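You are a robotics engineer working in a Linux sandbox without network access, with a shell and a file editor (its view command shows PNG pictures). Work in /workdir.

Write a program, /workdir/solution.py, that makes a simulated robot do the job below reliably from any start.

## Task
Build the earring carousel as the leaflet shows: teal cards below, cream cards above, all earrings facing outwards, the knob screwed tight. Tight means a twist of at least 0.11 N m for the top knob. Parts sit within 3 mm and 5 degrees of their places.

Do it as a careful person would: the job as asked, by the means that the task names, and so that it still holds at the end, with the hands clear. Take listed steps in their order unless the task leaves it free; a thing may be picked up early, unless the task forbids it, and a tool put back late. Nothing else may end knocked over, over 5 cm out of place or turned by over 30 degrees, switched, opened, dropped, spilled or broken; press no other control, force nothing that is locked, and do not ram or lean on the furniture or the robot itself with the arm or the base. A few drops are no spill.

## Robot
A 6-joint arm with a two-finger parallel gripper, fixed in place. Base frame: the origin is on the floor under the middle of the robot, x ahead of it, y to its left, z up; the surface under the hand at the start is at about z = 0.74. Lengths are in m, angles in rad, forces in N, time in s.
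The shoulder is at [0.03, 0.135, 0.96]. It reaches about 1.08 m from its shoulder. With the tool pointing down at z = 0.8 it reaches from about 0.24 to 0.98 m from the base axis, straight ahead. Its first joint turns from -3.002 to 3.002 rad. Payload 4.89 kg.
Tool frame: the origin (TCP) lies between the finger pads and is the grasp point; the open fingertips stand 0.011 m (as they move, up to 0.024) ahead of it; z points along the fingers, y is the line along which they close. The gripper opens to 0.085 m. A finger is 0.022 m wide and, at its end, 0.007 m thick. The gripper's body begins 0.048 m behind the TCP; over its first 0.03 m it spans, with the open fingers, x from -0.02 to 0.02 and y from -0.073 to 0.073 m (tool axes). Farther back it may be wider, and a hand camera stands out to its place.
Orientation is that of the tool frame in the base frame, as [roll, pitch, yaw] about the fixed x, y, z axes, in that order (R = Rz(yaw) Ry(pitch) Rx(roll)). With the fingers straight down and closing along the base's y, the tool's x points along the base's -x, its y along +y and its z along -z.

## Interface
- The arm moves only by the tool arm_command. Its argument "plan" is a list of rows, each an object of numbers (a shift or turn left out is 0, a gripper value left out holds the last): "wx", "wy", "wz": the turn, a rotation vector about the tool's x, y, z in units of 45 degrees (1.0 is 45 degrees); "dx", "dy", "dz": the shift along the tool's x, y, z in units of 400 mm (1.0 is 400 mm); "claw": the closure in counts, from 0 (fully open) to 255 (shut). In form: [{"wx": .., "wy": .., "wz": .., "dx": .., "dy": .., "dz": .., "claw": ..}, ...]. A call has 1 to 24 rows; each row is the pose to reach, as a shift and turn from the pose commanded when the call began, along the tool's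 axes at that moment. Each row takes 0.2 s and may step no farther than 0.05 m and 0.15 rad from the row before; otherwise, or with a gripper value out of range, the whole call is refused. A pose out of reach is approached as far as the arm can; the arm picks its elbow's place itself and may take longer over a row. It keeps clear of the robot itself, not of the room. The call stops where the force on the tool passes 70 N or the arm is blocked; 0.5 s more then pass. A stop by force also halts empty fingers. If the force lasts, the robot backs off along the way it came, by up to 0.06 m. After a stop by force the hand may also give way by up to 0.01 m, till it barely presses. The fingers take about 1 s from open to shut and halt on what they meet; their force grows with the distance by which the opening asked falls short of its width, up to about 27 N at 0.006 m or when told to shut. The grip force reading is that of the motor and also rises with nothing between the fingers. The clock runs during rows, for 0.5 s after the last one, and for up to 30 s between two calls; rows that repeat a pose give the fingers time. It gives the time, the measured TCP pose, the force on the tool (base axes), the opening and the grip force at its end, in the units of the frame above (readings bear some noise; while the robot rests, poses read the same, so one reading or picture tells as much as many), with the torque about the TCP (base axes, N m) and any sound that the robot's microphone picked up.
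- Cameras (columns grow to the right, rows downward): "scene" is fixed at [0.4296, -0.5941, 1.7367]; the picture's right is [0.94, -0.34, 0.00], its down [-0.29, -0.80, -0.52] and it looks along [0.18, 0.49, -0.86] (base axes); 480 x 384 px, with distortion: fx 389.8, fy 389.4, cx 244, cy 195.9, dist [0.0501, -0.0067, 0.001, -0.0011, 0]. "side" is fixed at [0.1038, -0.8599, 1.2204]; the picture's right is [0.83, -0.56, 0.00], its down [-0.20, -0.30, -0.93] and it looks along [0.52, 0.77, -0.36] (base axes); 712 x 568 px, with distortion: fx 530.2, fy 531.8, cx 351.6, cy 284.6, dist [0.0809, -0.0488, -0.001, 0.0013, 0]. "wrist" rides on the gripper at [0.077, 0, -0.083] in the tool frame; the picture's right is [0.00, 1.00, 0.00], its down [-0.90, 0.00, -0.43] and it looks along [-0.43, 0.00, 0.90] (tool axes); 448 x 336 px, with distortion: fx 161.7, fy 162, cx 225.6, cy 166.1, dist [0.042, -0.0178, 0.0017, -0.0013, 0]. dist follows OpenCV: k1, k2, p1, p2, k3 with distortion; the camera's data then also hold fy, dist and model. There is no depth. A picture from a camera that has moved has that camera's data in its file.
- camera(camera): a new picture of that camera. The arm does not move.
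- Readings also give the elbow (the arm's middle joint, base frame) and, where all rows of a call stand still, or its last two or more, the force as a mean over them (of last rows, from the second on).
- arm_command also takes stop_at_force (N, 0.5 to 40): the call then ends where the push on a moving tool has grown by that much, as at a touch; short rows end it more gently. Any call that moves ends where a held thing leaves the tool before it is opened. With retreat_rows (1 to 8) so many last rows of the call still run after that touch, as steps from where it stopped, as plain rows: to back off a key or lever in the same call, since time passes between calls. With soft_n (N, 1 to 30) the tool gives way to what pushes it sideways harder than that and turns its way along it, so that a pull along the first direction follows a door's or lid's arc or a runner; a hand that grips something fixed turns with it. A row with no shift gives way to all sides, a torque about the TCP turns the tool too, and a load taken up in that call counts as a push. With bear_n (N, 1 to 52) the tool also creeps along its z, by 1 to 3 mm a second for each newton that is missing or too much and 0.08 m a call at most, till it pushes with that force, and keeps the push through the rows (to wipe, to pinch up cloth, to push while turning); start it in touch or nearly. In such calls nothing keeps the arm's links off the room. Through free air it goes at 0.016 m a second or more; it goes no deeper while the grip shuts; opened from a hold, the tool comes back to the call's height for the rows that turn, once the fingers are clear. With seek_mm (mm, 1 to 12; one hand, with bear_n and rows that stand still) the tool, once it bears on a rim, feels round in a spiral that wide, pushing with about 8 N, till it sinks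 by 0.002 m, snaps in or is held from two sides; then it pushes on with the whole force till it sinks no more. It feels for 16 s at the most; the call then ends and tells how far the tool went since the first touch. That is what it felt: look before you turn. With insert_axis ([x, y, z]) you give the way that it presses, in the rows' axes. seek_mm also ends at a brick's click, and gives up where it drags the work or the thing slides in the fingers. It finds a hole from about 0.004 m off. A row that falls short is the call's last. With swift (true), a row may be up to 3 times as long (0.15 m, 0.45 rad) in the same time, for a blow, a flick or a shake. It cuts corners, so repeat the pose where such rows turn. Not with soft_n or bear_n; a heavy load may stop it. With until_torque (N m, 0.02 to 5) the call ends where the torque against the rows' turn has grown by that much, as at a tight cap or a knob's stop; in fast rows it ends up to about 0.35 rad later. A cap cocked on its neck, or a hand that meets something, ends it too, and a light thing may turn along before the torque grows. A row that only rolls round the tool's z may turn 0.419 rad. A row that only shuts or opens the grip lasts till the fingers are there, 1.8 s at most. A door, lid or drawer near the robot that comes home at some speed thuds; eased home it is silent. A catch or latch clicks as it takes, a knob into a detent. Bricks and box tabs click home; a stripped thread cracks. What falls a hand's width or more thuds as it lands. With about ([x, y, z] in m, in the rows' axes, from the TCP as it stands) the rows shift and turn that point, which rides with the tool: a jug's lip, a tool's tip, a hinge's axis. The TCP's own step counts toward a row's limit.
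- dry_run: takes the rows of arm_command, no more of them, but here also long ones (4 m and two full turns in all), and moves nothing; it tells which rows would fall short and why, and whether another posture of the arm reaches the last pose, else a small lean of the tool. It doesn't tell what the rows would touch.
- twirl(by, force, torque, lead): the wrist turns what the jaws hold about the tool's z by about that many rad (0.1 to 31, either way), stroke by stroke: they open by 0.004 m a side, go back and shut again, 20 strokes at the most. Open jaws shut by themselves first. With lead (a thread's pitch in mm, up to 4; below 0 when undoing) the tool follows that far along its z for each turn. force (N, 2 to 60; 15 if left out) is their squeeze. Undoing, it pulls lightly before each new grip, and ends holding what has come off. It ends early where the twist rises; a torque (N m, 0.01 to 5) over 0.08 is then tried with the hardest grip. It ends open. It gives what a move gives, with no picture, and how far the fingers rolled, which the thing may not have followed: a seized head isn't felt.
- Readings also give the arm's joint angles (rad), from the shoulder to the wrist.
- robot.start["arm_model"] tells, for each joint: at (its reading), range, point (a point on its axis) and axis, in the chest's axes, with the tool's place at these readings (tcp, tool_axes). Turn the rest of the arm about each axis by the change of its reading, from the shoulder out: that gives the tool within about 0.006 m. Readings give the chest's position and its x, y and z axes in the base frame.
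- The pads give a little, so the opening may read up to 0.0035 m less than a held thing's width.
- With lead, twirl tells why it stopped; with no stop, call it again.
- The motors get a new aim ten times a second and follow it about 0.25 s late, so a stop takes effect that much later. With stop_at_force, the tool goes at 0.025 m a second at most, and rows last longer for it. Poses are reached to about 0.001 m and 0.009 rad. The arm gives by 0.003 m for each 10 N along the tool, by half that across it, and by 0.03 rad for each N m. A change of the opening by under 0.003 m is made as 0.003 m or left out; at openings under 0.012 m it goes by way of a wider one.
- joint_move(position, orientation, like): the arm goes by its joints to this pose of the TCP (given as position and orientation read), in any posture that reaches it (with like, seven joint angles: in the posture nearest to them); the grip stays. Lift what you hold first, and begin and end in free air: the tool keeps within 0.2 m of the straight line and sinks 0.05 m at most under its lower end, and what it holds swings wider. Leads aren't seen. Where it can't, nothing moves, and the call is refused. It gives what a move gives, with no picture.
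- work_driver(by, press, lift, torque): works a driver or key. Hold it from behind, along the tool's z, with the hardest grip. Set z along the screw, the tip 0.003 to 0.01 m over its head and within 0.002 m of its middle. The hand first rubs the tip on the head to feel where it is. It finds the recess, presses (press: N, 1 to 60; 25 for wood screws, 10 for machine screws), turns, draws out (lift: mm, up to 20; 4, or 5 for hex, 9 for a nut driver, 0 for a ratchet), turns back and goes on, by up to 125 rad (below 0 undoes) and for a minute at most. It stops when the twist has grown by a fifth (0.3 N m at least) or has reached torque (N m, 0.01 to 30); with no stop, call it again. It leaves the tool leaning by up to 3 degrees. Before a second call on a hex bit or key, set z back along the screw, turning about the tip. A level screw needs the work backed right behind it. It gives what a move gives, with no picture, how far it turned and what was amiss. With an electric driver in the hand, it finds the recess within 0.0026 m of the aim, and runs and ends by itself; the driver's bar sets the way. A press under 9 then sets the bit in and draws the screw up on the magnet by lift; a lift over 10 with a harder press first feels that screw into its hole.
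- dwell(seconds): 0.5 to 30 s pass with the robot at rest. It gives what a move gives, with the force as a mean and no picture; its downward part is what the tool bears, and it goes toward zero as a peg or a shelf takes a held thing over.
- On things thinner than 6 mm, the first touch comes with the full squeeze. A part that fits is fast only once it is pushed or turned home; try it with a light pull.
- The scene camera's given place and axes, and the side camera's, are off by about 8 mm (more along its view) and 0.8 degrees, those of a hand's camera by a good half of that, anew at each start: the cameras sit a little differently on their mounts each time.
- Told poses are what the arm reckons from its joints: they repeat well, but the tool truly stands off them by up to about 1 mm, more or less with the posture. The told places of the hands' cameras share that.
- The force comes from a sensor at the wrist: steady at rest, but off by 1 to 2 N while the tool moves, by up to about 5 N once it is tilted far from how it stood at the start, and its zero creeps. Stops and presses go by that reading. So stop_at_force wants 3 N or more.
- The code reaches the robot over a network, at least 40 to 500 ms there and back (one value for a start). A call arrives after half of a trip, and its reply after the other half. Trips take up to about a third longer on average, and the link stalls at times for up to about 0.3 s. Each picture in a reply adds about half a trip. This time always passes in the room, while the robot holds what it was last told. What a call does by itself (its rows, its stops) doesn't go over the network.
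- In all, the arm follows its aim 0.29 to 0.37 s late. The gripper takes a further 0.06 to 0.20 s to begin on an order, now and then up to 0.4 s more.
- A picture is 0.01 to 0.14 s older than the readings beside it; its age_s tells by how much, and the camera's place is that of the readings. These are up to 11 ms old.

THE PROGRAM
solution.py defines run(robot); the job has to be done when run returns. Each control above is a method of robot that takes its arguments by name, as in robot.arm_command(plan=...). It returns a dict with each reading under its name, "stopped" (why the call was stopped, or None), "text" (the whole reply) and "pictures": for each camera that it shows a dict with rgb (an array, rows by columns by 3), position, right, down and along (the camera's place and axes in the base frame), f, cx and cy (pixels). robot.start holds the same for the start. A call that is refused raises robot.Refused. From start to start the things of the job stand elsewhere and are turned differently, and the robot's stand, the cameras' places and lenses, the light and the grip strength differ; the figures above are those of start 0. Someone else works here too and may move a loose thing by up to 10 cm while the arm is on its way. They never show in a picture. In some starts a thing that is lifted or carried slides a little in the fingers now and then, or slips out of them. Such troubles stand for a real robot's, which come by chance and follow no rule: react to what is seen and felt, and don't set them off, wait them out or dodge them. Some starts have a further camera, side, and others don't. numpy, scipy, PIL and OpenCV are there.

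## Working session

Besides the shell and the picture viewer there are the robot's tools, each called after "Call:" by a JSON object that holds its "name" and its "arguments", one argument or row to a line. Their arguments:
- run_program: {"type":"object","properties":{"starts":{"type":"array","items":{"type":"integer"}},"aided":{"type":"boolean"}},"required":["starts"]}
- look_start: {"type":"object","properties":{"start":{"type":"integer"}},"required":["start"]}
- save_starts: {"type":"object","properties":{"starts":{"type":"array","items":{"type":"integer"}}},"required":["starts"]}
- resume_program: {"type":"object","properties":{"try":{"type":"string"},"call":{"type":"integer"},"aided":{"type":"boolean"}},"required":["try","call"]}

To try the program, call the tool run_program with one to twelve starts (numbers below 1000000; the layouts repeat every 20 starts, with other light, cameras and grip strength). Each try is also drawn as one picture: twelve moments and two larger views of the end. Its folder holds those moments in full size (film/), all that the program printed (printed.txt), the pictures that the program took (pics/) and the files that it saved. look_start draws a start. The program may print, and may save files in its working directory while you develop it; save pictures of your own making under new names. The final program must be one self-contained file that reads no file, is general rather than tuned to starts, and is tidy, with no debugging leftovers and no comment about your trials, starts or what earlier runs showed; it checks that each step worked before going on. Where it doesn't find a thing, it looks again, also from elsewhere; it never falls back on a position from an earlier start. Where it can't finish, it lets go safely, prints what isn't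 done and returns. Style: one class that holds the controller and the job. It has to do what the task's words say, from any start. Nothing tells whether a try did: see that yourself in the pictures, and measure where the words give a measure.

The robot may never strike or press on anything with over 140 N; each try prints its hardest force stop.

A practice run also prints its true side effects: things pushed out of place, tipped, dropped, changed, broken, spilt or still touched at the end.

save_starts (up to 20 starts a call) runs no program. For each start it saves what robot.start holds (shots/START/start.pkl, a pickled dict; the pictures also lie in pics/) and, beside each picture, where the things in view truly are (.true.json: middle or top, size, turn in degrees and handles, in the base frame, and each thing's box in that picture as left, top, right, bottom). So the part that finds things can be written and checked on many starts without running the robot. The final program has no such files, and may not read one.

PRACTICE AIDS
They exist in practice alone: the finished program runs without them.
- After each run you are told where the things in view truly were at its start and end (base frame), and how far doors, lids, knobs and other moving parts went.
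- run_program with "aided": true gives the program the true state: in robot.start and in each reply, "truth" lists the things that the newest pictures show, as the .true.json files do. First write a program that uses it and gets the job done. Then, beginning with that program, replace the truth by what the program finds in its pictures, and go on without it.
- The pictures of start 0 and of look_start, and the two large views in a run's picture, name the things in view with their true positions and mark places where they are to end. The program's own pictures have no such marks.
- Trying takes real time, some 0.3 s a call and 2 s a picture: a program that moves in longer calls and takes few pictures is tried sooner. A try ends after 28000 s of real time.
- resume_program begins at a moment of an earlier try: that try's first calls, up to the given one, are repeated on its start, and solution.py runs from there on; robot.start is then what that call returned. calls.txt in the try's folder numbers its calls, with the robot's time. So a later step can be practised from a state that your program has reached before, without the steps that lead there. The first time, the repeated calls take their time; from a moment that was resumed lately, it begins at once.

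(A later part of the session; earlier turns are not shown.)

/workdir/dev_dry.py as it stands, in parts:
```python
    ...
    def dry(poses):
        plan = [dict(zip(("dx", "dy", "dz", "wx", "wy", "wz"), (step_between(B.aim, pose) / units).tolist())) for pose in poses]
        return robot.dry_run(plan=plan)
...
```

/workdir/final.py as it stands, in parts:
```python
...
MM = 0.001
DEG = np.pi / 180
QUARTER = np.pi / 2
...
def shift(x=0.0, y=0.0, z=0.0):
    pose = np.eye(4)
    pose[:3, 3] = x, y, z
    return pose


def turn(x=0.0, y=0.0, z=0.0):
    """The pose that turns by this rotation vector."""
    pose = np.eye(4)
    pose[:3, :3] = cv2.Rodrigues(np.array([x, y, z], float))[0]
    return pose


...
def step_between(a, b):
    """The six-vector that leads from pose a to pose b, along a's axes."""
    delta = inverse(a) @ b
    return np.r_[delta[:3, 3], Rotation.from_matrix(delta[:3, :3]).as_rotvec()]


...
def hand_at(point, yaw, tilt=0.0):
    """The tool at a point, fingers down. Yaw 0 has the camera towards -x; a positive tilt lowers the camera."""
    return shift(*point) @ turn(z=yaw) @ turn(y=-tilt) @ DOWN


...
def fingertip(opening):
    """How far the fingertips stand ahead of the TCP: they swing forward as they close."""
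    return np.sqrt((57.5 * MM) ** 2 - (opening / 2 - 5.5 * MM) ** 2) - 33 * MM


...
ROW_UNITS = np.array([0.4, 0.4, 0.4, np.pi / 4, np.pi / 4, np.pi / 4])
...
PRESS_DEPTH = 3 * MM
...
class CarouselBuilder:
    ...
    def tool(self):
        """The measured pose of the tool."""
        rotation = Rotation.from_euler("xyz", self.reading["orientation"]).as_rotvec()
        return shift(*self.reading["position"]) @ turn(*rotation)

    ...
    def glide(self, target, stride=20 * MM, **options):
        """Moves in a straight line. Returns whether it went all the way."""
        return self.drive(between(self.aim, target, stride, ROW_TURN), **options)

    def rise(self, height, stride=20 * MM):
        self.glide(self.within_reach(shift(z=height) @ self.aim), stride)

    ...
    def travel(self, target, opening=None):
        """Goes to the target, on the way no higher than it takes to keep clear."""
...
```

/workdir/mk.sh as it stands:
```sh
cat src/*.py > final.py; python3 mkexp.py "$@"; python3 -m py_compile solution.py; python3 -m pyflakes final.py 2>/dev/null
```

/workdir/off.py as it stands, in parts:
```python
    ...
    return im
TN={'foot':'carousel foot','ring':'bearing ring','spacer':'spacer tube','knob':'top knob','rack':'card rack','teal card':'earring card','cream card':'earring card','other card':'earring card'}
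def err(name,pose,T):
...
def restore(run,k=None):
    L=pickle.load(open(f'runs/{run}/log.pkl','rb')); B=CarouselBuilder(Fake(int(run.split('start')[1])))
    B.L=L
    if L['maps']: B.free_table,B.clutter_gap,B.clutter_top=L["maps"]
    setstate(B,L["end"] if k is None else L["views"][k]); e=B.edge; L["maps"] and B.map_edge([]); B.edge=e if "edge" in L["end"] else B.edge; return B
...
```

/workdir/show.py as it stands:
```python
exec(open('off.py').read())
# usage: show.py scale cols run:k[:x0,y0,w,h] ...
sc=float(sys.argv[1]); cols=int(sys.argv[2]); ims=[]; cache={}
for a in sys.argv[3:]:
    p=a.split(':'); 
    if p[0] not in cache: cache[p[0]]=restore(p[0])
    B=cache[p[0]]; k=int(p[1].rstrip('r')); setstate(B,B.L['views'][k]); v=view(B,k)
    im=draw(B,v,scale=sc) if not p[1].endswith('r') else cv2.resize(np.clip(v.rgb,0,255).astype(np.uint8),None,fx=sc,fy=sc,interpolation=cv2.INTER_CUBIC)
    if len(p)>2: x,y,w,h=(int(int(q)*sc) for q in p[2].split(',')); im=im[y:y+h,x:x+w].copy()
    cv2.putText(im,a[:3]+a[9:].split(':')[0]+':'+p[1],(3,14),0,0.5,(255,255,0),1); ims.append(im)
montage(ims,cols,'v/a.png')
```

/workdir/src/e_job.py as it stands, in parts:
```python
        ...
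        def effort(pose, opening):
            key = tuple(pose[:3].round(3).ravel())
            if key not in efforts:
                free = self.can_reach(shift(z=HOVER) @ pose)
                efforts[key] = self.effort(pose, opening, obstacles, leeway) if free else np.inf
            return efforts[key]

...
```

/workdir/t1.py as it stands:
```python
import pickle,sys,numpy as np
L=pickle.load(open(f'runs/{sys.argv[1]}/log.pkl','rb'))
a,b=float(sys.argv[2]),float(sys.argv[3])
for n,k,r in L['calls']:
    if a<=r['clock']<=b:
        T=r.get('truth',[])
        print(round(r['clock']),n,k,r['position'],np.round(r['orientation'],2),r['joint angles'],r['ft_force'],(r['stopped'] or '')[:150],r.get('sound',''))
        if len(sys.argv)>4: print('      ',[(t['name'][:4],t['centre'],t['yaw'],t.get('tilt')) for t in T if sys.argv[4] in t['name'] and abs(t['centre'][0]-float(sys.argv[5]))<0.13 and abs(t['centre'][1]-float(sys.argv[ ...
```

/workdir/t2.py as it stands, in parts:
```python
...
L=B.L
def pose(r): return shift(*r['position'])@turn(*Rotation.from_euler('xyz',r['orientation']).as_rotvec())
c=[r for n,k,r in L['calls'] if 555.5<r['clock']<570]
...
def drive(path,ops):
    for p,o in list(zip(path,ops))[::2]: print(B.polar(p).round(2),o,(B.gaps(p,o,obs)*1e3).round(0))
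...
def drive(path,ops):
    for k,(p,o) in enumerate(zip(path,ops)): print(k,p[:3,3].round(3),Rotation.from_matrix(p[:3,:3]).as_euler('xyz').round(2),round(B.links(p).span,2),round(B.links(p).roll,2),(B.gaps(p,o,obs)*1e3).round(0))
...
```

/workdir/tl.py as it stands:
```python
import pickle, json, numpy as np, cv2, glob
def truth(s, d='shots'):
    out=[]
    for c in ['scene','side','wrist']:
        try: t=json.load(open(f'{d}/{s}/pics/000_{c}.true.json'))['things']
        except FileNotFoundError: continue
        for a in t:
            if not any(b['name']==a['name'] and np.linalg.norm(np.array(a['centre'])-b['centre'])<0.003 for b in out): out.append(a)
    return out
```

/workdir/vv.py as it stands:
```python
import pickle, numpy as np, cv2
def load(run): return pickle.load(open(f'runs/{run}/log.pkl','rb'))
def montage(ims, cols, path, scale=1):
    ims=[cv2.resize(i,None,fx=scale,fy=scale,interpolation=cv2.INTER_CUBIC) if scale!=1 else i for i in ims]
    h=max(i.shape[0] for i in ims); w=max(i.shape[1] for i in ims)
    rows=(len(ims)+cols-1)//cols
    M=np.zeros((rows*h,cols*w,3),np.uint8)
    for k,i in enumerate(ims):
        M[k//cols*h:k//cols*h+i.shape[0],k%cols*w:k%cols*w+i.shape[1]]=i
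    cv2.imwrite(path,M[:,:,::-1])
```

```bash
cd /workdir && python3 show.py 2.6 2 034_start3:17r:130,60,220,170 034_start3:19r:130,60,220,170 034_start16:13r:130,60,220,170 034_start16:15r:130,60,220,170; cat dev_dry.py | head -40; python3 -c "
import pickle,collections
d=pickle.load(open('runs/022_start0/dry.pkl','rb')); print(type(d),len(d)); print(d[0]); print(d[5])" | cut -c1-1200
```

```text
def run(robot):
    import time
    B=CarouselBuilder(robot); B.obstacles=lambda:None
    units = np.array([0.4, 0.4, 0.4, np.pi / 4, np.pi / 4, np.pi / 4])
    def dry(poses):
        plan = [dict(zip(("dx", "dy", "dz", "wx", "wy", "wz"), (step_between(B.aim, pose) / units).tolist())) for pose in poses]
        return robot.dry_run(plan=plan)
    t=time.time()
    for z in (0.77,1.0,1.15):
      for r in (0.33,0.4,0.5,0.6,0.75):
        out=[]
        for sg in(-1,1):
            bs=sg*np.arange(0,121,10)*DEG
            R=dry([hand_at([r*np.cos(b),r*np.sin(b),z],b) for b in bs])
            f=R.get('would fall short'); out.append(str(f)[:75])
        print(z,r,out)
    print(time.time()-t, R.keys(), R['text'][:500])
    for r in (0.4,0.55,0.7):
      for yaw in (0,90,-90,160):
        out=[]
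        for sg in(-1,1):
            P=[hand_at([r,0,0.8],yaw*DEG/2)]+[hand_at([r,0,0.8],yaw*DEG,sg*k*10*DEG) for k in range(7)]
            R=dry(P); out.append((''.join(str(int(B.can_reach(p))) for p in P),str(R.get('would fall short'))[:60]))
        print(r,yaw,out)
<class 'list'> 700
(array([[ 0.19324325, -0.97099117,  0.14083037,  0.29911269],
       [-0.78471538, -0.23911535, -0.57187902,  0.20545633],
       [ 0.58896419,  0.        , -0.80815913,  0.91178464],
       [ 0.        ,  0.        ,  0.        ,  1.        ]]), [array([[-9.67222840e-01, -2.40398149e-01, -8.17845245e-02,
         4.74873064e-01],
       [-2.39498818e-01,  9.70674233e-01, -2.07809794e-02,
         1.23515313e-01],
       [ 8.43818397e-02, -5.12540980e-04, -9.96433361e-01,
         1.07457840e+00],
       [ 0.00000000e+00,  0.00000000e+00,  0.00000000e+00,
         1.00000000e+00]]), array([[-8.82763146e-01, -4.47390940e-01, -1.43424459e-01,
         4.51266054e-01],
       [-4.41521628e-01,  8.94338389e-01, -7.22322495e-02,
         1.42194098e-01],
       [ 1.60586053e-01, -4.38967384e-04, -9.87021746e-01,
         1.05164968e+00],
       [ 0.00000000e+00,  0.00000000e+00,  0.00000000e+00,
         1.00000000e+00]]), array([[-6.73449723e-01, -7.14171754e-01, -1.90851187e-01,
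         4.14600049e-01],
       [-6.86984976e-01,  6.99970426e-01, -1.95174395e-01,
         1.65817958e-01],
       [ 2.72978227e-01, -3.28244266e-04, -9.62020156e-01,
         1.01725660e+00],
       [ 0.00000000e+00,  0.00000000e+00,  0.00000000e+00,
         1.00000000e+00]]), array([[-4.93916053e-01, -8.50268868e-01, -1.81905979e-01,
         3.89600270e-01],
       [-7.97709595e-01,  5.26348542e-01, -2.94307007e-01,
         1.78621962e-01],
       [ 3.45986032e-01, -2.54810308e-04, -9.38239629e-01,
         9.94327895e-01],
       [ 0.00000000e+00,  0.00000000e+00,  0.00000000e+00,
         1.00000000e+00]]), array([[-1.97153773e-01, -9.75298654e-01, -9.96138851e-02,
         3.51744785e-01],
       [-8.70195634e-01,  2.20890278e-01, -4.40416898e-01,
         1.93428511e-01],
       [ 4.51541746e-01, -1.46285421e-04, -8.92249982e-01,
         9.59934851e-01],
       [ 0.00000000e+00,  0.00000000e+00,  0.00000000e+00,
         1.00000000e+00]]), array([[-1.48009687e-03, -9.99998577e-01, -8.09452539e-04,
         3.26544590e-01],
       [-8.54973318e-01,  1.68528387e-03, -5.18669244e-01,
         2.00403262e-01],
       [ 5.18669870e-01, -7.56204029e-05, -8.54974596e-01,
         9.37006171e-01],
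       [ 0.00000000e+00,  0.00000000e+00,  0.00000000e+00,
         1.00000000e+00]]), array([[ 1.93243251e-01, -9.70991170e-01,  1.40830375e-01,
         2.99112690e-01],
       [-7.84715383e-01, -2.39115346e-01, -5.71879024e-01,
         2.05456328e-01],
       [ 5.88964186e-01,  5.41568298e-18, -8.08159135e-01,
         9.11784638e-01],
       [ 0.00000000e+00,  0.00000000e+00,  0.00000000e+00,
         1.00000000e+00]])], 'every row is in reach')
(array([[-0.60506549,  0.07251195, -0.7928668 ,  0.31881868],
       [ 0.04399028,  0.99736754,  0.05764406,  0.15198176],
       [ 0.7949595 ,  0.        , -0.60666251,  0.80314604],
       [ 0.        ,  0.        ,  0.        ,  1.        ]]), [array([[-9.91338227e-01,  1.06835978e-02, -1.30898356e-01,
         4.74189898e-01],
       [ 1.06579736e-02,  9.99942800e-01,  8.96344173e-04,
         1.13756375e-01],
       [ 1.30900445e-01, -5.06530982e-04, -9.91395389e-01,
         1.05742088e+00],
       [ 0.00000000e+00,  0.00000000e+00,  0.00000000e+00,
         1.00000000e+00]]), array([[-9.70995296e-01,  1.92549805e-02, -2.38322011e-01,
         4.52617558e-01],
       [ 1.88032457e-02,  9.99814512e-01,  4.16892164e-03,
         1.23412077e-01],
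       [ 2.38358078e-01, -4.33224044e-04, -9.71177244e-01,
         1.02210495e+00],
       [ 0.00000000e+00,  0.00000000e+00,  0.00000000e+00,
         1.00000000e+00]]), array([[-9.38980491e-01,  2.78328588e-02, -3.42842485e-01,
         4.30915253e-01],
       [ 2.62679629e-02,  9.99612526e-01,  9.20822176e-03,
         1.31651972e-01],
       [ 3.42965934e-01, -3.59433081e-04, -9.39347773e-01,
         9.86789018e-01],
       [ 0.00000000e+00,  0.00000000e+00,  0.00000000e+00,
         1.00000000e+00]]), array([[-8.41652471e-01,  4.50052343e-02, -5.38140917e-01,
         3.87417514e-01],
       [ 3.80324687e-02,  9.98986728e-01,  2.40634192e-02,
         1.43904698e-01],
       [ 5.38678614e-01, -2.13791344e-04, -8.42511308e-01,
         9.16157131e-01],
       [ 0.00000000e+00,  0.00000000e+00,  0.00000000e+00,
         1.00000000e+00]]), array([[-7.77537991e-01,  5.35980638e-02, -6.26547620e-01,
         3.65769030e-01],
       [ 4.18247442e-02,  9.98562580e-01,  3.35181120e-02,
         1.47936493e-01],
       [ 6.27443514e-01, -1.43588415e-04, -7.78662068e-01,
         8.80841176e-01],
       [ 0.00000000e+00,  0.00000000e+00,  0.00000000e+00,
         1.00000000e+00]]), array([[-7.04134012e-01,  6.21940602e-02, -7.07338103e-01,
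         3.44284168e-01],
       [ 4.39319901e-02,  9.98064073e-01,  4.40237115e-02,
         1.50590335e-01],
       [ 7.08706761e-01, -7.61779229e-05, -7.05503169e-01,
         8.45525211e-01],
       [ 0.00000000e+00,  0.00000000e+00,  0.00000000e+00,
         1.00000000e+00]]), array([[-6.05065493e-01,  7.25119514e-02, -7.92866802e-01,
         3.18818677e-01],
       [ 4.39902822e-02,  9.97367544e-01,  5.76440645e-02,
         1.51981762e-01],
       [ 7.94959498e-01, -1.72681115e-16, -6.06662506e-01,
         8.03146038e-01],
       [ 0.00000000e+00,  0.00000000e+00,  0.00000000e+00,
         1.00000000e+00]])], 'every row is in reach')
```

View /workdir/v/a.png

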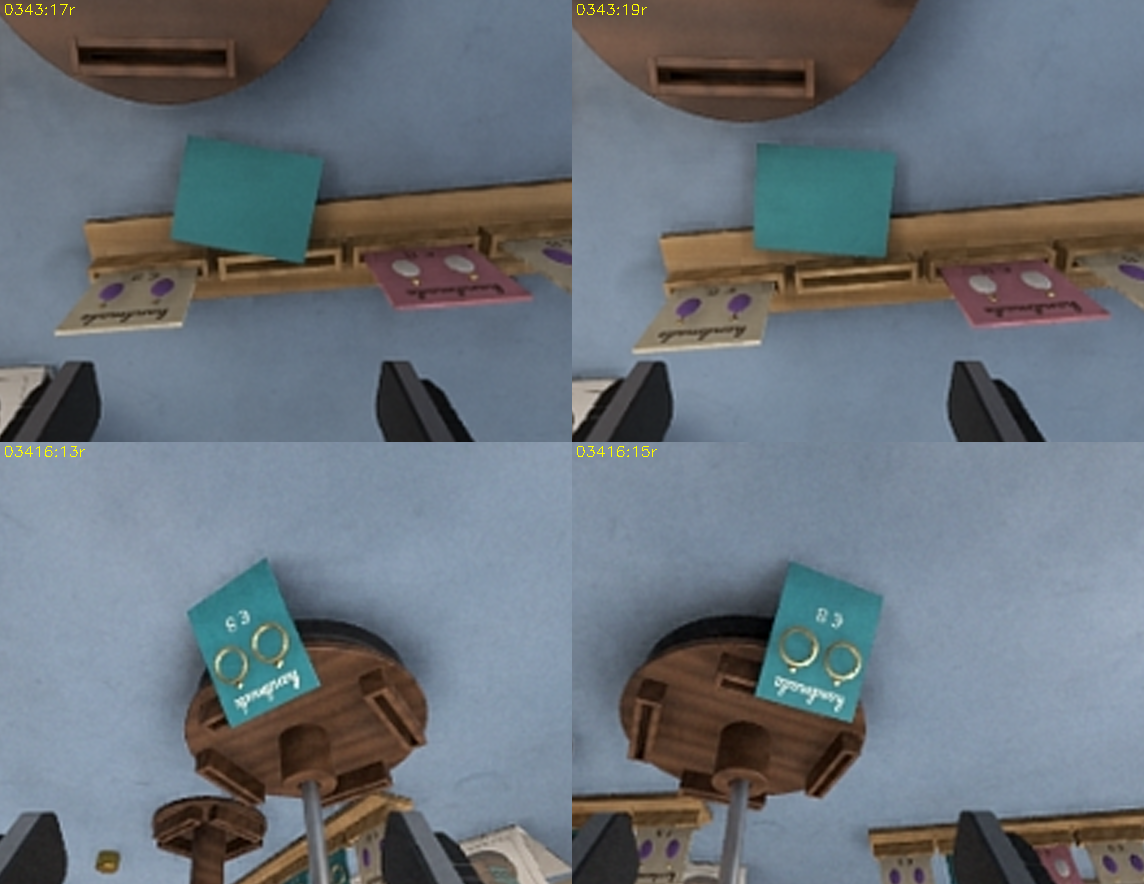

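```bash
cd /workdir && python3 t1.py 034_start3 150 193 earr 0.74 0.03 | cut -c1-230 | sed 's/\[[^]]*, 0.0, [^]]*\]//' | head -50; python3 t1.py 034_start16 114 152 earr 0.62 0.0 | cut -c1-200| sed 's/\[[^]]*, 0.0, [^]]*\]//' | head -30
```

```text
155 arm_command {} [0.7461, 0.0196, 0.7984] [3.14 0.   2.98]  [0.0, 0.2, 0.2]  
       [('earr', [0.748, 0.031, 0.752], 169.0, 84), ('earr', [0.783, -0.019, 0.782], -85.0, 1), ('earr', [0.771, 0.116, 0.782], -85.0, 1)]
158 arm_command {'stop_at_force': 3} [0.7472, 0.0195, 0.7765] [3.14 0.   2.98]  [0.1, 0.0, 0.8] stopped in row 10: the force on the tool changed by as much as was asked; the command
       [('earr', [0.743, 0.031, 0.75], 177.0, 85), ('earr', [0.783, -0.019, 0.782], -85.0, 1), ('earr', [0.771, 0.116, 0.782], -85.0, 1)]
159 arm_command {'stop_at_force': 20} [0.7471, 0.0196, 0.7761] [-3.14  0.    2.98]  [-0.2, -1.0, 5.4]  
       [('earr', [0.743, 0.031, 0.75], 177.0, 85), ('earr', [0.783, -0.019, 0.782], -85.0, 1), ('earr', [0.771, 0.116, 0.782], -85.0, 1)]
164 arm_command {'stop_at_force': 12} [0.695, 0.0905, 0.7736] [3.14 0.   2.98]  [0.1, -0.2, -0.1]  
       [('earr', [0.743, 0.031, 0.747], 176.0, 88), ('earr', [0.783, -0.019, 0.782], -85.0, 1), ('earr', [0.771, 0.116, 0.782], -85.0, 1)]
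165 arm_command {'stop_at_force': 12} [0.6904, 0.0973, 0.7734] [3.14 0.   2.98]  [0.2, -0.1, -0.1]  
       [('earr', [0.743, 0.031, 0.747], 176.0, 88), ('earr', [0.783, -0.019, 0.782], -85.0, 1), ('earr', [0.771, 0.116, 0.782], -85.0, 1)]
167 arm_command {} [0.6904, 0.0974, 0.8133] [3.14 0.   2.98]  [0.0, -0.1, -0.4]  
       [('earr', [0.743, 0.031, 0.747], 176.0, 88), ('earr', [0.783, -0.019, 0.782], -85.0, 1), ('earr', [0.771, 0.116, 0.782], -85.0, 1)]
170 arm_command {} [0.6142, 0.1066, 0.9534] [-3.14  0.44 -3.14]  [0.5, -1.1, -0.7]  
       [('earr', [0.743, 0.031, 0.747], 176.0, 88), ('earr', [0.783, -0.019, 0.782], -85.0, 1), ('earr', [0.771, 0.116, 0.782], -85.0, 1)]
174 arm_command {} [0.7701, 0.0279, 0.866] [ 3.14  0.   -3.14]  [-0.1, 0.1, -0.1]  
       [('earr', [0.743, 0.031, 0.747], 176.0, 88), ('earr', [0.783, -0.019, 0.782], -85.0, 1), ('earr', [0.771, 0.116, 0.782], -85.0, 1)]
180 arm_command {} [0.7431, 0.0317, 0.7946] [-3.14  0.    3.08]  [0.3, 0.2, 0.0]  
       [('earr', [0.743, 0.031, 0.747], 176.0, 88), ('earr', [0.783, -0.019, 0.782], -85.0, 1), ('earr', [0.771, 0.116, 0.782], -85.0, 1)]
182 arm_command {'stop_at_force': 3} [0.7435, 0.0317, 0.7767] [-3.14  0.    3.08]  [-0.3, 0.1, 1.2] stopped in row 8: the force on the tool changed by as much as was asked; the comma
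       [('earr', [0.743, 0.031, 0.748], 176.0, 88), ('earr', [0.783, -0.019, 0.782], -85.0, 1), ('earr', [0.771, 0.116, 0.782], -85.0, 1)]
183 arm_command {'stop_at_force': 20} [0.7434, 0.0316, 0.7763] [3.14 0.   3.08]  [-1.4, 2.1, 6.8]  
       [('earr', [0.743, 0.031, 0.747], 176.0, 88), ('earr', [0.783, -0.019, 0.782], -85.0, 1), ('earr', [0.771, 0.116, 0.782], -85.0, 1)]
189 arm_command {'stop_at_force': 12} [0.6944, 0.1059, 0.7734] [-3.14  0.    3.08]  [0.6, 0.1, -0.4]  
       [('earr', [0.743, 0.031, 0.747], 175.0, 88), ('earr', [0.783, -0.019, 0.782], -85.0, 1), ('earr', [0.771, 0.116, 0.782], -85.0, 1)]
190 arm_command {'stop_at_force': 12} [0.6923, 0.1096, 0.7735] [3.14 0.   3.08]  [0.3, 0.0, -0.3]  
       [('earr', [0.743, 0.031, 0.747], 175.0, 88), ('earr', [0.783, -0.019, 0.782], -85.0, 1), ('earr', [0.771, 0.116, 0.782], -85.0, 1)]
192 arm_command {} [0.6919, 0.1096, 0.8135] [3.14 0.   3.08]  [0.2, 0.2, -0.7]  
       [('earr', [0.743, 0.031, 0.747], 175.0, 88), ('earr', [0.783, -0.019, 0.782], -85.0, 1), ('earr', [0.771, 0.116, 0.782], -85.0, 1)]
119 arm_command {} [0.6214, 0.0125, 0.7921] [3.14 0.   2.35]  [-0.6, -0.1, 0.2]  
       [('earr', [0.628, -0.008, 0.768], -113.0, 37)]
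120 arm_command {'stop_at_force': 3} [0.6214, 0.0126, 0.7918] [3.14 0.   2.35]  [-0.2, 0.0, 0.3] stopped in row 2: the force on the tool changed by as mu
       [('earr', [0.629, -0.008, 0.769], -113.0, 37)]
122 arm_command {'stop_at_force': 20} [0.6213, 0.0128, 0.7904] [3.14 0.   2.35]  [-2.3, 0.3, 4.3]  
       [('earr', [0.629, -0.008, 0.769], -113.0, 37)]
126 arm_command {'stop_at_force': 12} [0.5819, 0.0717, 0.7895] [3.14 0.   2.35]  [-0.4, -0.9, -0.6]  
       [('earr', [0.626, -0.007, 0.767], -113.0, 40)]
128 arm_command {} [0.5814, 0.0718, 0.829] [3.14 0.   2.35]  [-0.3, -0.9, -0.7]  
       [('earr', [0.626, -0.007, 0.767], -113.0, 40)]
131 arm_command {} [0.5063, 0.0888, 0.9623] [3.14 0.44 2.62]  [3.3, -1.7, -1.0]  
       [('earr', [0.626, -0.007, 0.767], -113.0, 40)]
135 arm_command {} [0.5878, -0.0151, 0.8939] [3.14 0.44 3.14]  [2.4, -1.6, -1.1]  
       [('earr', [0.626, -0.007, 0.767], -113.0, 40)]
141 arm_command {} [0.6177, 0.0141, 0.7922] [ 3.14 -0.    2.73]  [-0.2, -0.5, -0.3]  
       [('earr', [0.626, -0.007, 0.767], -113.0, 40)]
143 arm_command {'stop_at_force': 3} [0.6178, 0.0139, 0.789] [-3.14 -0.    2.73]  [-0.2, -0.8, 0.0] stopped in row 4: the force on the tool changed by as
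       [('earr', [0.626, -0.007, 0.767], -113.0, 40)]
144 arm_command {'stop_at_force': 20} [0.6177, 0.014, 0.7883] [3.14 0.   2.73]  [-2.2, 0.2, 6.1]  
       [('earr', [0.626, -0.007, 0.767], -113.0, 40)]
149 arm_command {'stop_at_force': 12} [0.5802, 0.0811, 0.7862] [-3.14 -0.    2.73]  [0.1, -0.7, -1.0]  
       [('earr', [0.626, -0.007, 0.767], -114.0, 40)]
151 arm_command {} [0.58, 0.081, 0.8262] [3.14 0.   2.73]  [-0.7, -0.5, -1.0]  
       [('earr', [0.626, -0.007, 0.767], -114.0, 40)]
```

```bash
cd /workdir && sed 's/  */ /g' runs/034_start3/log.txt | awk '/^\[[5-7][0-9][0-9] /' | grep -v -e 'STOP \[3\]' -e ' search '| cut -c1-150 | tail -42
```

```text
[577 1469s] DRAG True 26 at [676. 131.1 6.5] lean 93 x_up -0.99 top -124 base None err [-53. 83.1 0.9] yaw 22.7 tilt 86
[581 1476s] LOCATED teal card at [728.2 48.8 6.8] lean 93 x_up -0.99 top -124 base None err [-0.8 0.8 1.1] yaw 23.4 tilt 86
[587 1494s] DRAG True 26 at [676. 131.1 6.8] lean 93 x_up -0.99 top -124 base None err [-52. 83.1 1.1] yaw 23.4 tilt 86
[591 1501s] LOCATED teal card at [727.9 48.9 6.4] lean 94 x_up -0.99 top -125 base None err [-0.1 0.9 0.8] yaw 23.5 tilt 86
[597 1520s] DRAG True 29 at [668. 139.9 6.4] lean 94 x_up -0.99 top -125 base None err [-60. 90.9 0.8] yaw 24.5 tilt 86
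[601 1527s] LOCATED teal card at [727.2 48.5 1. ] lean 90 x_up -1.00 top -126 base None err [-0.8 -0.5 -4.6] yaw 1.0 tilt 86
[609 1566s] DRAG True 72 at [511. 95. 1.] lean 90 x_up -1.00 top -126 base None err [-56. 95. -64.6] yaw -34.0 tilt 3
[611 1569s] measure teal card v [122] False 0/81 move [ 0. -0. -0. -0. -0. -0.] err [-56. 95. -64.6] yaw -34.0 tilt 3
[615 1577s] LOCATED teal card at [726.5 50.7 5.9] lean 93 x_up -1.00 top -129 base None err [0.5 0.7 1.3] yaw 35.2 tilt 86
[622 1604s] DRAG True 72 at [508.9 92.9 5.9] lean 93 x_up -1.00 top -129 base None err [-58.1 92.9 -59.7] yaw -2.8 tilt 3
[624 1606s] measure teal card v [125] False 0/80 move [ 0. -0. 0. 0. -0. -0.] err [-58.1 92.9 -59.7] yaw -2.8 tilt 3
[628 1614s] LOCATED teal card at [723.2 53.8 5.9] lean 95 x_up -0.99 top -135 base None err [0.2 0.8 2.3] yaw -34.6 tilt 85
[635 1641s] DRAG True 72 at [506. 90. 5.9] lean 95 x_up -0.99 top -135 base None err [-61. 90. -59.7] yaw 11.4 tilt 3
[637 1644s] measure teal card v [128] False 0/79 move [ 0. 0. -0. -0. -0. 0.] err [-61. 90. -59.7] yaw 11.4 tilt 3
[641 1652s] LOCATED teal card at [720. 57.1 5.2] lean 95 x_up -1.00 top -142 base None err [0. 0.1 1.6] yaw -22.4 tilt 85
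[648 1679s] DRAG True 72 at [503.2 87.2 5.2] lean 95 x_up -1.00 top -142 base None err [-63.8 87.2 -60.4] yaw 16.6 tilt 3
[650 1682s] measure teal card v [131] False 0/79 move [ 0. 0. -0. 0. 0. 0.] err [-63.8 87.2 -60.4] yaw 16.6 tilt 3
[654 1689s] LOCATED teal card at [718. 59.5 6. ] lean 96 x_up -0.99 top -146 base None err [-0. 0.5 2.4] yaw -4.5 tilt 85
[661 1717s] DRAG True 72 at [500.6 84.6 6. ] lean 96 x_up -0.99 top -146 base None err [-66.4 84.6 -59.6] yaw 30.5 tilt 3
[663 1719s] measure teal card v [134] False 0/80 move [0. 0. 0. 0. 0. 0.] err [-66.4 84.6 -59.6] yaw 30.5 tilt 3
[667 1727s] LOCATED teal card at [715.9 62.2 5.9] lean 96 x_up -0.99 top -151 base None err [-0.1 0.2 2.3] yaw -25.2 tilt 85
[674 1754s] DRAG True 72 at [498. 82. 5.9] lean 96 x_up -0.99 top -151 base None err [-69. 82. -59.7] yaw 4.8 tilt 3
[676 1756s] measure teal card v [137] False 0/79 move [ 0. 0. 0. -0. -0. -0.] err [-69. 82. -59.7] yaw 4.8 tilt 3
[680 1764s] LOCATED teal card at [714.1 64.1 5.6] lean 95 x_up -1.00 top -154 base None err [0.1 0.1 2. ] yaw -30.8 tilt 85
[687 1791s] DRAG True 72 at [496.9 80.9 5.6] lean 95 x_up -1.00 top -154 base None err [-70.1 80.9 -60. ] yaw -4.8 tilt 3
[689 1793s] measure teal card v [140] False 0/79 move [ 0. 0. 0. 0. 0. -0.] err [-70.1 80.9 -60. ] yaw -4.8 tilt 3
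[693 1802s] LOCATED teal card at [710.4 74.6 1. ] lean 90 x_up -1.00 top -153 base None err [ 0.4 0.6 -0.6] yaw -26.6 tilt 90
[700 1833s] DRAG True 72 at [488.8 72.8 1. ] lean 90 x_up -1.00 top -153 base None err [-5.2 0.8 -0.6] yaw -26.6 tilt 90
[702 1836s] measure teal card v [143] True 80/80 move [ 0. 2.5 -4.5 0.2 0. -0. ] err [-0. 0.7 -0.6] yaw -26.8 tilt 90
[709 1877s] DRAG True 72 at [ 350.1 -167.7 1. ] lean 90 x_up -1.00 top -153 base None err [ 0.1 -0.7 -0.6] yaw -26.8 tilt 90
[711 1880s] measure teal card v [144] True 80/80 move [ 0. -1.2 -0.1 -0.1 -0. 0. ] err [-0.3 0.3 -0.6] yaw -26.7 tilt 90
[717 1904s] DRAG True 33 at [ 288.5 -278.9 1. ] lean 90 x_up -1.00 top -153 base None err [-0.5 0.1 -0.6] yaw -26.7 tilt 90
[719 1906s] measure teal card v [145] True 80/80 move [ 0. 0.3 -0.5 -0.1 -0. 0. ] err [ 0.1 -0. -0.6] yaw -26.7 tilt 90
[724 1923s] DRAG True 20 at [ 281.6 -269.4 1. ] lean 90 x_up -1.00 top -180 base None err [-0.4 1.6 -0.6] yaw -27.3 tilt 90
[726 1925s] measure teal card v [146] True 80/80 move [ 0. 0.5 -0.2 -0.7 -0. 0. ] err [-0.1 0.7 -0.6] yaw -26.7 tilt 90
[731 1936s] DRAG True 14 at [ 233.5 -279. 1. ] lean 90 x_up -1.00 top -179 base None err [-0.5 1. -0.6] yaw -26.7 tilt 90
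[733 1939s] measure teal card v [147] True 80/80 move [ 0. 0.5 -0.9 -0.2 -0. 0. ] err [ 0.4 0.4 -0.6] yaw -26.5 tilt 90
[733 1939s] PICK teal card tilt 0 gyaw -90.0 roll 1.6 span 0.47 gaps [20. 20. 20. 20. 20. 9.1 20. ]
[736 1950s] PRINT Setback at teal card 2: the arm did not get where it was sent.
[736 1950s] STEP 5 clearing the hand
[738 1953s] PRINT Not done: teal card 2, teal card 3, teal card 4, the spacer, the small tier, the knob, cream card 1, cream card 2, cream card 3, cre
[738 1953s] real 2384 cpu 498 pics 148
```

```bash
cd /workdir && cat > t3.py <<'EOF'
exec(open('off.py').read())
for run in sys.argv[1:]:
    L=pickle.load(open(f'runs/{run}/log.pkl','rb')); C=L['calls']
    for i,(n,k,r) in enumerate(C):
        if k.get('stop_at_force')==20:
            j=i+1; seq=[r]
            while C[j][1].get('stop_at_force')==12: seq.append(C[j][2]); j+=1
            def card(r):
                T=[t for t in r.get('truth',[]) if t['name']=='earring card' and t['centre'][2]<0.744]
                return min(T,key=lambda t:np.linalg.norm(np.subtract(t['centre'],r['position']))) if T else None
            if card(r) is None or np.linalg.norm(np.subtract(card(r)['centre'],r['position'])[:2])>0.04: continue
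            out=[]
            for a,b in zip(seq,seq[1:]):
                if card(b) is None: continue
                d=np.subtract(b['position'],a['position'])[:2]; dc=np.subtract(card(b)['centre'],card(a)['centre'])[:2]
                R=Rotation.from_euler('xyz',b['orientation']).as_matrix(); dl=R[:2,:2].T@d
                out.append(f"d{np.linalg.norm(d)*1e3:.0f}@{np.degrees(np.arctan2(dl[1],dl[0])):.0f} slip{np.linalg.norm(d-dc)*1e3:.0f} Fz{b['ft_force'][2]:.1f} Ft{np.linalg.norm(b['ft_force'][:2]):.1f} z{b['position'][2]*1e3:.1f}")
            print(run[-7:],round(r['clock']),'F',r['ft_force'][2],'z',r['position'][2],'|',' | '.join(out))
EOF
python3 t3.py 034_start12 034_start15 034_start3 $(ls runs | grep -E '^0(30|31)')
```

```text
start12 173 F 7.0 z 0.7676 | d89@-10 slip5 Fz7.5 Ft3.7 z768.0 | d95@-1 slip3 Fz7.6 Ft3.6 z767.8 | d95@1 slip2 Fz8.0 Ft3.8 z767.8
start12 204 F 7.3 z 0.7676 | d19@-96 slip2 Fz7.2 Ft4.6 z767.6
start12 216 F 8.0 z 0.7677 | d55@-41 slip3 Fz7.9 Ft3.9 z767.8
start12 256 F 8.0 z 0.7677 | d43@99 slip24 Fz2.8 Ft2.0 z765.8
start12 282 F 7.9 z 0.7675 | d80@56 slip41 Fz0.0 Ft0.4 z764.8 | d27@20 slip27 Fz0.2 Ft0.5 z765.2
start12 309 F 8.3 z 0.7676 | d73@-2 slip11 Fz8.0 Ft2.8 z767.9
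start12 422 F 7.5 z 0.768 | d90@-33 slip1 Fz6.8 Ft4.3 z768.1 | d93@5 slip1 Fz7.8 Ft4.3 z767.9 | d93@41 slip1 Fz6.9 Ft3.9 z768.1
start12 452 F 8.3 z 0.768 | d68@29 slip1 Fz7.9 Ft3.3 z768.0
start12 469 F 7.7 z 0.7682 | d18@-20 slip3 Fz8.6 Ft3.6 z767.8
start12 482 F 7.9 z 0.768 | d42@36 slip0 Fz8.2 Ft3.7 z768.0
start15 150 F 7.7 z 0.7678 | d91@-67 slip1 Fz7.5 Ft3.9 z767.7 | d96@-61 slip1 Fz7.1 Ft4.7 z767.8 | d96@-61 slip1 Fz7.4 Ft4.1 z767.6
start15 182 F 8.0 z 0.7677 | d1@81 slip6 Fz7.6 Ft3.6 z767.5
start15 198 F 7.9 z 0.768 | d71@5 slip0 Fz7.5 Ft3.5 z767.8
start15 307 F 7.2 z 0.7676 | d91@-177 slip6 Fz6.9 Ft4.7 z767.5 | d95@-176 slip15 Fz6.9 Ft5.0 z767.7 | d53@-170 slip26 Fz-0.9 Ft0.3 z764.5
start15 347 F 8.1 z 0.7673 | d47@-173 slip11 Fz8.0 Ft5.1 z767.3
start15 375 F 6.7 z 0.7674 | d0@-124 slip2 Fz6.1 Ft3.5 z767.4
start15 392 F 6.6 z 0.7675 | d19@-83 slip3 Fz7.7 Ft5.0 z767.7
start15 406 F 7.8 z 0.7675 | d42@-104 slip5 Fz8.0 Ft3.8 z767.9
_start3 1815 F 7.0 z 0.7686 | d89@78 slip2 Fz7.0 Ft3.5 z768.5 | d93@22 slip3 Fz7.2 Ft1.7 z768.2 | d95@-13 slip1 Fz7.8 Ft3.9 z768.4
_start3 1859 F 8.6 z 0.7683 | d89@-25 slip0 Fz8.5 Ft3.5 z768.3 | d96@-36 slip1 Fz8.7 Ft3.5 z768.3 | d96@-36 slip0 Fz10.0 Ft4.2 z768.2
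_start3 1894 F 9.5 z 0.7684 | d91@-35 slip1 Fz8.6 Ft4.3 z768.3 | d35@-35 slip0 Fz9.0 Ft3.8 z768.0
_start3 1916 F 9.0 z 0.7684 | d5@18 slip6 Fz8.2 Ft4.0 z768.1
_start3 1931 F 9.6 z 0.7684 | d48@-10 slip0 Fz9.1 Ft4.8 z768.2
_start7 411 F 4.8 z 0.7653 | 
_start7 441 F 6.0 z 0.7674 | 
_start7 455 F 6.4 z 0.7673 | 
_start8 499 F 4.7 z 0.7679 | 
_start8 534 F 5.4 z 0.7681 | 
_start8 569 F 5.0 z 0.768 | 
_start8 601 F 7.6 z 0.7682 | 
_start8 637 F 8.2 z 0.768 | 
_start8 673 F 8.3 z 0.768 | 
_start8 691 F 8.2 z 0.7681 | 
_start8 709 F 8.9 z 0.7681 | 
```

```bash
cd /workdir && python3 t1.py 034_start3 1938 1955 | cut -c1-170; tail -8 runs/034_start3/calls.txt | cut -c1-250; python3 - <<'EOF'
import pickle,collections,re
d=pickle.load(open('runs/022_start0/dry.pkl','rb'))
c=collections.Counter(re.sub(r'[-\d.]+','N',str(x[2]))[:230] for x in d)
for k,v in c.most_common(12): print(v,k)
EOF
python3 show.py 1.5 3 034_start15:13r:130,60,220,170 034_start15:22r:130,60,220,170 034_start12:17r:130,60,220,170  034_start12:23r:130,60,220,170 034_start12:35r:130,60,220,170 034_start15:31:130,60,220,170
```

```text
1939 arm_command {} [0.2971, -0.2824, 0.8265] [-3.14 -0.35 -3.14] [-1.042, 0.152, 0.0, 2.323, 2.295, 1.871, -1.018] [0.0, 0.8, 1.1]  
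1945 arm_command {} [0.1864, -0.2954, 0.7769] [-2.79 -0.09  0.27] [-1.585, 0.206, 0.0, 2.402, 2.243, 1.587, 1.276] [0.7, -0.5, 1.9]  
1948 arm_command {} [0.1517, -0.29, 0.7446] [-2.65 -0.   -0.68] [-1.881, 0.29, 0.0, 2.477, 2.306, 1.396, 1.902] [0.8, -1.6, 1.3]  
1950 arm_command {} [0.1859, -0.2948, 0.7767] [-2.79 -0.09  0.27] [-1.585, 0.202, 0.0, 2.407, 2.251, 1.587, 1.274] [0.8, -0.5, 1.0]  
1952 arm_command {} [0.1859, -0.2948, 0.7766] [-2.79 -0.09  0.27] [-1.587, 0.204, 0.0, 2.407, 2.251, 1.587, 1.276] [0.8, -0.8, 0.9]  
1953 arm_command {} [0.1857, -0.2947, 0.8164] [-2.8  -0.09  0.27] [-1.587, 0.089, 0.0, 2.374, 2.105, 1.587, 1.274] [0.4, -0.4, 1.1]  
731 1936.5 s arm_command
732 1938.8 s arm_command
733 1938.9 s camera
734 1945.1 s arm_command
735 1947.6 s arm_command
736 1950.0 s arm_command
737 1951.7 s arm_command
738 1952.8 s arm_command
604 every row is in reach
26 would fall short: row N (row N: joint N at its end (N is at the shoulder); short by N m and N rad; another posture of the arm reaches the last pose)
22 would fall short: row N, N (row N: joint N at its end (N is at the shoulder); short by N m and N rad; another posture of the arm reaches the last pose)
18 would fall short: row N, N (row N: the arm would meet the robot's body; short by N m and N rad; no clear posture reaches the last pose from here; it does with the tool turned by [N, N, N] rad about the base axes)
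9 would fall short: row N (row N: the arm would meet the robot's body; short by N m and N rad; no clear posture reaches the last pose from here; it does with the tool turned by [N, N, N] rad about the base axes)
6 would fall short: row N, N, N (row N: the arm would meet the robot's body; short by N m and N rad; no clear posture reaches the last pose from here; it does with the tool turned by [N, N, N] rad about the base axes)
3 would fall short: row N, N, N (row N: the arm would meet the robot's body; short by N m and N rad; another posture of the arm reaches the last pose)
3 would fall short: row N (row N: the arm would meet the robot's body; short by N m and N rad; another posture of the arm reaches the last pose)
2 would fall short: row N, N (row N: the arm would meet the robot's body; short by N m and N rad; another posture of the arm reaches the last pose)
2 would fall short: row N, N, N, N (row N: the arm would meet the robot's body; short by N m and N rad; no clear posture reaches the last pose from here; it does with the tool turned by [N, N, N] rad about the base axes)
2 would fall short: row N, N, N (row N: joint N at its end (N is at the shoulder); short by N m and N rad; another posture of the arm reaches the last pose)
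1 would fall short: row N (row N: the arm can't take that pose from this posture; short by N m and N rad; another posture of the arm reaches the last pose)
```

View /workdir/v/a.png

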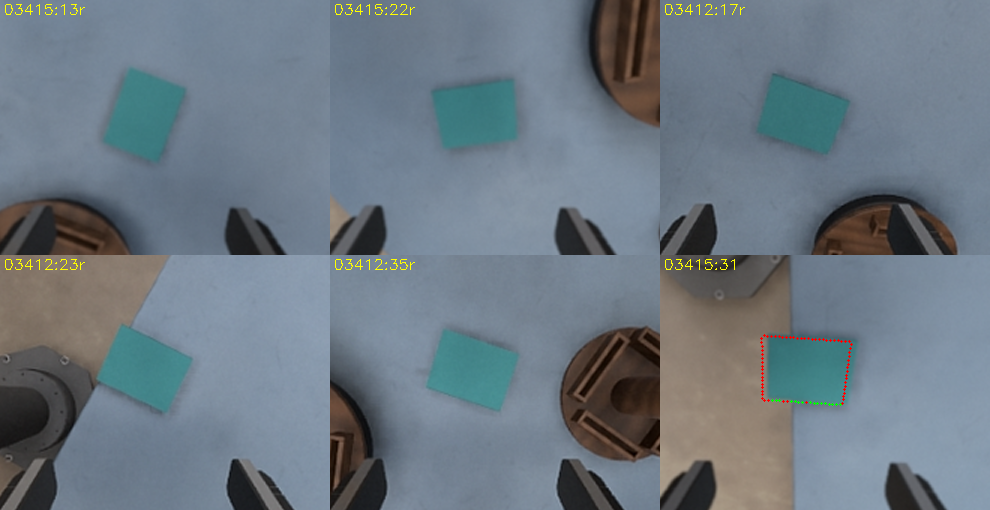

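```bash
cd /workdir && cat > pr1.py <<'EOF'
card=[t for t in B.things if 'card' in t.name and t.base is None][0]; card.lost=False
res=[]; obs=cKDTree(np.zeros((1,3))); drive=B.drive; edge=B.edge
def dry(path):
    plan=[dict(zip(("dx","dy","dz","wx","wy","wz"),(step_between(B.aim,p)/ROW_UNITS).tolist())) for p in path]
    try: return str(B.robot.dry_run(plan=plan).get('would fall short'))
    except Exception as e: return 'refused '+str(e)[:80]
things=B.things; B.things=[]
for xe in (0.22,0.29,0.37):
  B.edge=shift(xe,0,B.table)@turn(z=np.pi)
  for y in (-0.55,-0.45,-0.36,-0.28,-0.2,0.2,0.28,0.36,0.45,0.55):
    for sk in (0,15,30,45,55):
      for roll in (1,-1):
        P=shift(xe-0.034,y,B.table+0.002)@turn(z=-np.sign(y)*sk*DEG)@turn(y=QUARTER)@turn(z=roll*0+ (0 if roll>0 else np.pi))@turn(z=QUARTER)
        if abs(P[2,1])<0.9: P=P@turn(z=QUARTER)
        if not np.isfinite(B.effort(P,0.02,obs)): continue
        out=[]; B.drive=lambda path,ops=None,**k: out.extend(path)
        B.travel(shift(x=-0.04)@P,0.02)
        idx=np.unique(np.linspace(0,len(out)-1,23).round().astype(int)); path=[out[i] for i in idx]+[P]
        r=dry(path); res.append((xe,y,sk,roll,path,r))
B.drive=drive; B.edge=edge; B.things=things
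pickle.dump(res,open('dry.pkl','wb'))
def true():
    T=[t for t in B.truth if t['name']=='earring card' and t['centre'][2]<0.745]; return np.array(T[0]['centre'])
for k,(yaw,way) in enumerate([(0,-1),(0,1),(90,-1),(90,1),(180,-1),(180,1)]):
    c=true(); start=hand_at([c[0],c[1],B.table+0.003],yaw*DEG+QUARTER)@shift(z=-fingertip(0))
    B.travel(shift(z=0.02)@start,0.0); B.glide(shift(z=-0.003)@start,3*MM,stop_at_force=3)
    lv=shift(z=-PRESS_DEPTH)@B.aim; B.drive([lv]*2,stop_at_force=20); c0=true(); p0=B.tool()
    B.drive([shift(y=way*0.004*j)@lv for j in range(1,23)],stop_at_force=12)
    d=B.tool()[:3,3]-p0[:3,3]; B.log('SLIP dir',round(np.degrees(np.arctan2(*(p0[:3,:3].T@d)[1::-1]))),(d-(true()-c0))*1e3,B.reading['ft_force']); B.rise(0.03)
for op in (0.0,0.025):
  for way in (-1,1):
    c=true(); start=hand_at([c[0],c[1]-way*0.06,B.table],QUARTER if op else 0)@shift(z=-fingertip(op))
    B.travel(shift(z=0.02)@start,op); B.glide(shift(z=-0.002)@start,2*MM,stop_at_force=3); B.log('touch',B.aim[2,3],B.reading['ft_force'])
    lv=B.aim; B.drive([shift(y=way*0.004*j)@lv for j in range(1,23)],stop_at_force=8)
    B.log('EDGE',op,way,(true()-c)*1e3,(B.tool()-start)[:3,3]*1e3,B.reading['ft_force']); B.rise(0.03)
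EOF
sh mk.sh "dict(code=open('pr1.py').read(),limit=600)" 034_start15:22:4
```

```text
034_start15:22:4 view 22 call 108 skip 4
```

Call:
{"name": "resume_program", "arguments": {
  "try": "034_start15",
  "call": 108,
  "aided": true
}}

```text
start 15: the program ran to its end; ended at 535 s after 197 calls; force stops 0; side effects: none; picture: runs/035_start15/film.png
truly, at the start (base frame, m): carousel foot middle [0.614, -0.073, 0.842], turned 66.0 degrees; bearing ring middle [0.696, 0.054, 0.745], turned 95.0 degrees; spacer tube middle [0.715, 0.199, 0.767], turned -159.0 degrees; large tier middle [0.582, 0.206, 0.76], turned 164.0 degrees; earring card middle [0.793, 0.336, 0.782], turned -90.0 degrees; earring card middle [0.793, 0.132, 0.782], turned -90.0 degrees; earring card middle [0.775, -0.263, 0.782], turned -91.0 degrees; earring card middle [0.774, -0.331, 0.782], turned -91.0 degrees; small tier middle [0.612, -0.286, 0.775], turned 39.0 degrees; earring card middle [0.793, 0.268, 0.782], turned -90.0 degrees; earring card middle [0.793, 0.064, 0.782], turned -90.0 degrees; earring card middle [0.777, -0.195, 0.782], turned -91.0 degrees; earring card middle [0.771, -0.467, 0.782], turned -91.0 degrees; top knob middle [0.621, -0.403, 0.749], turned 36.0 degrees; earring card middle [0.793, 0.2, 0.782], turned -90.0 degrees; card rack middle [0.795, 0.2, 0.751], turned -90.0 degrees
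truly, at the end (base frame, m): carousel foot middle [0.614, -0.073, 0.842], turned 66.0 degrees; bearing ring middle [0.614, -0.073, 0.761], turned 52.0 degrees; spacer tube middle [0.715, 0.199, 0.767], turned -159.0 degrees; large tier middle [0.614, -0.073, 0.786], turned 159.0 degrees; earring card middle [0.67, -0.094, 0.806], turned 69.0 degrees; earring card middle [0.793, 0.132, 0.782], turned -90.0 degrees; earring card middle [0.775, -0.263, 0.782], turned -91.0 degrees; earring card middle [0.45, -0.064, 0.742], turned -90.0 degrees; small tier middle [0.612, -0.286, 0.775], turned 39.0 degrees; earring card middle [0.793, 0.268, 0.782], turned -90.0 degrees; earring card middle [0.793, 0.064, 0.782], turned -90.0 degrees; earring card middle [0.777, -0.195, 0.782], turned -91.0 degrees; earring card middle [0.771, -0.467, 0.782], turned -91.0 degrees; top knob middle [0.621, -0.403, 0.749], turned 36.0 degrees; card rack middle [0.776, -0.331, 0.751], turned -91.0 degrees; earring card middle [0.773, -0.399, 0.782], turned -91.0 degrees
```

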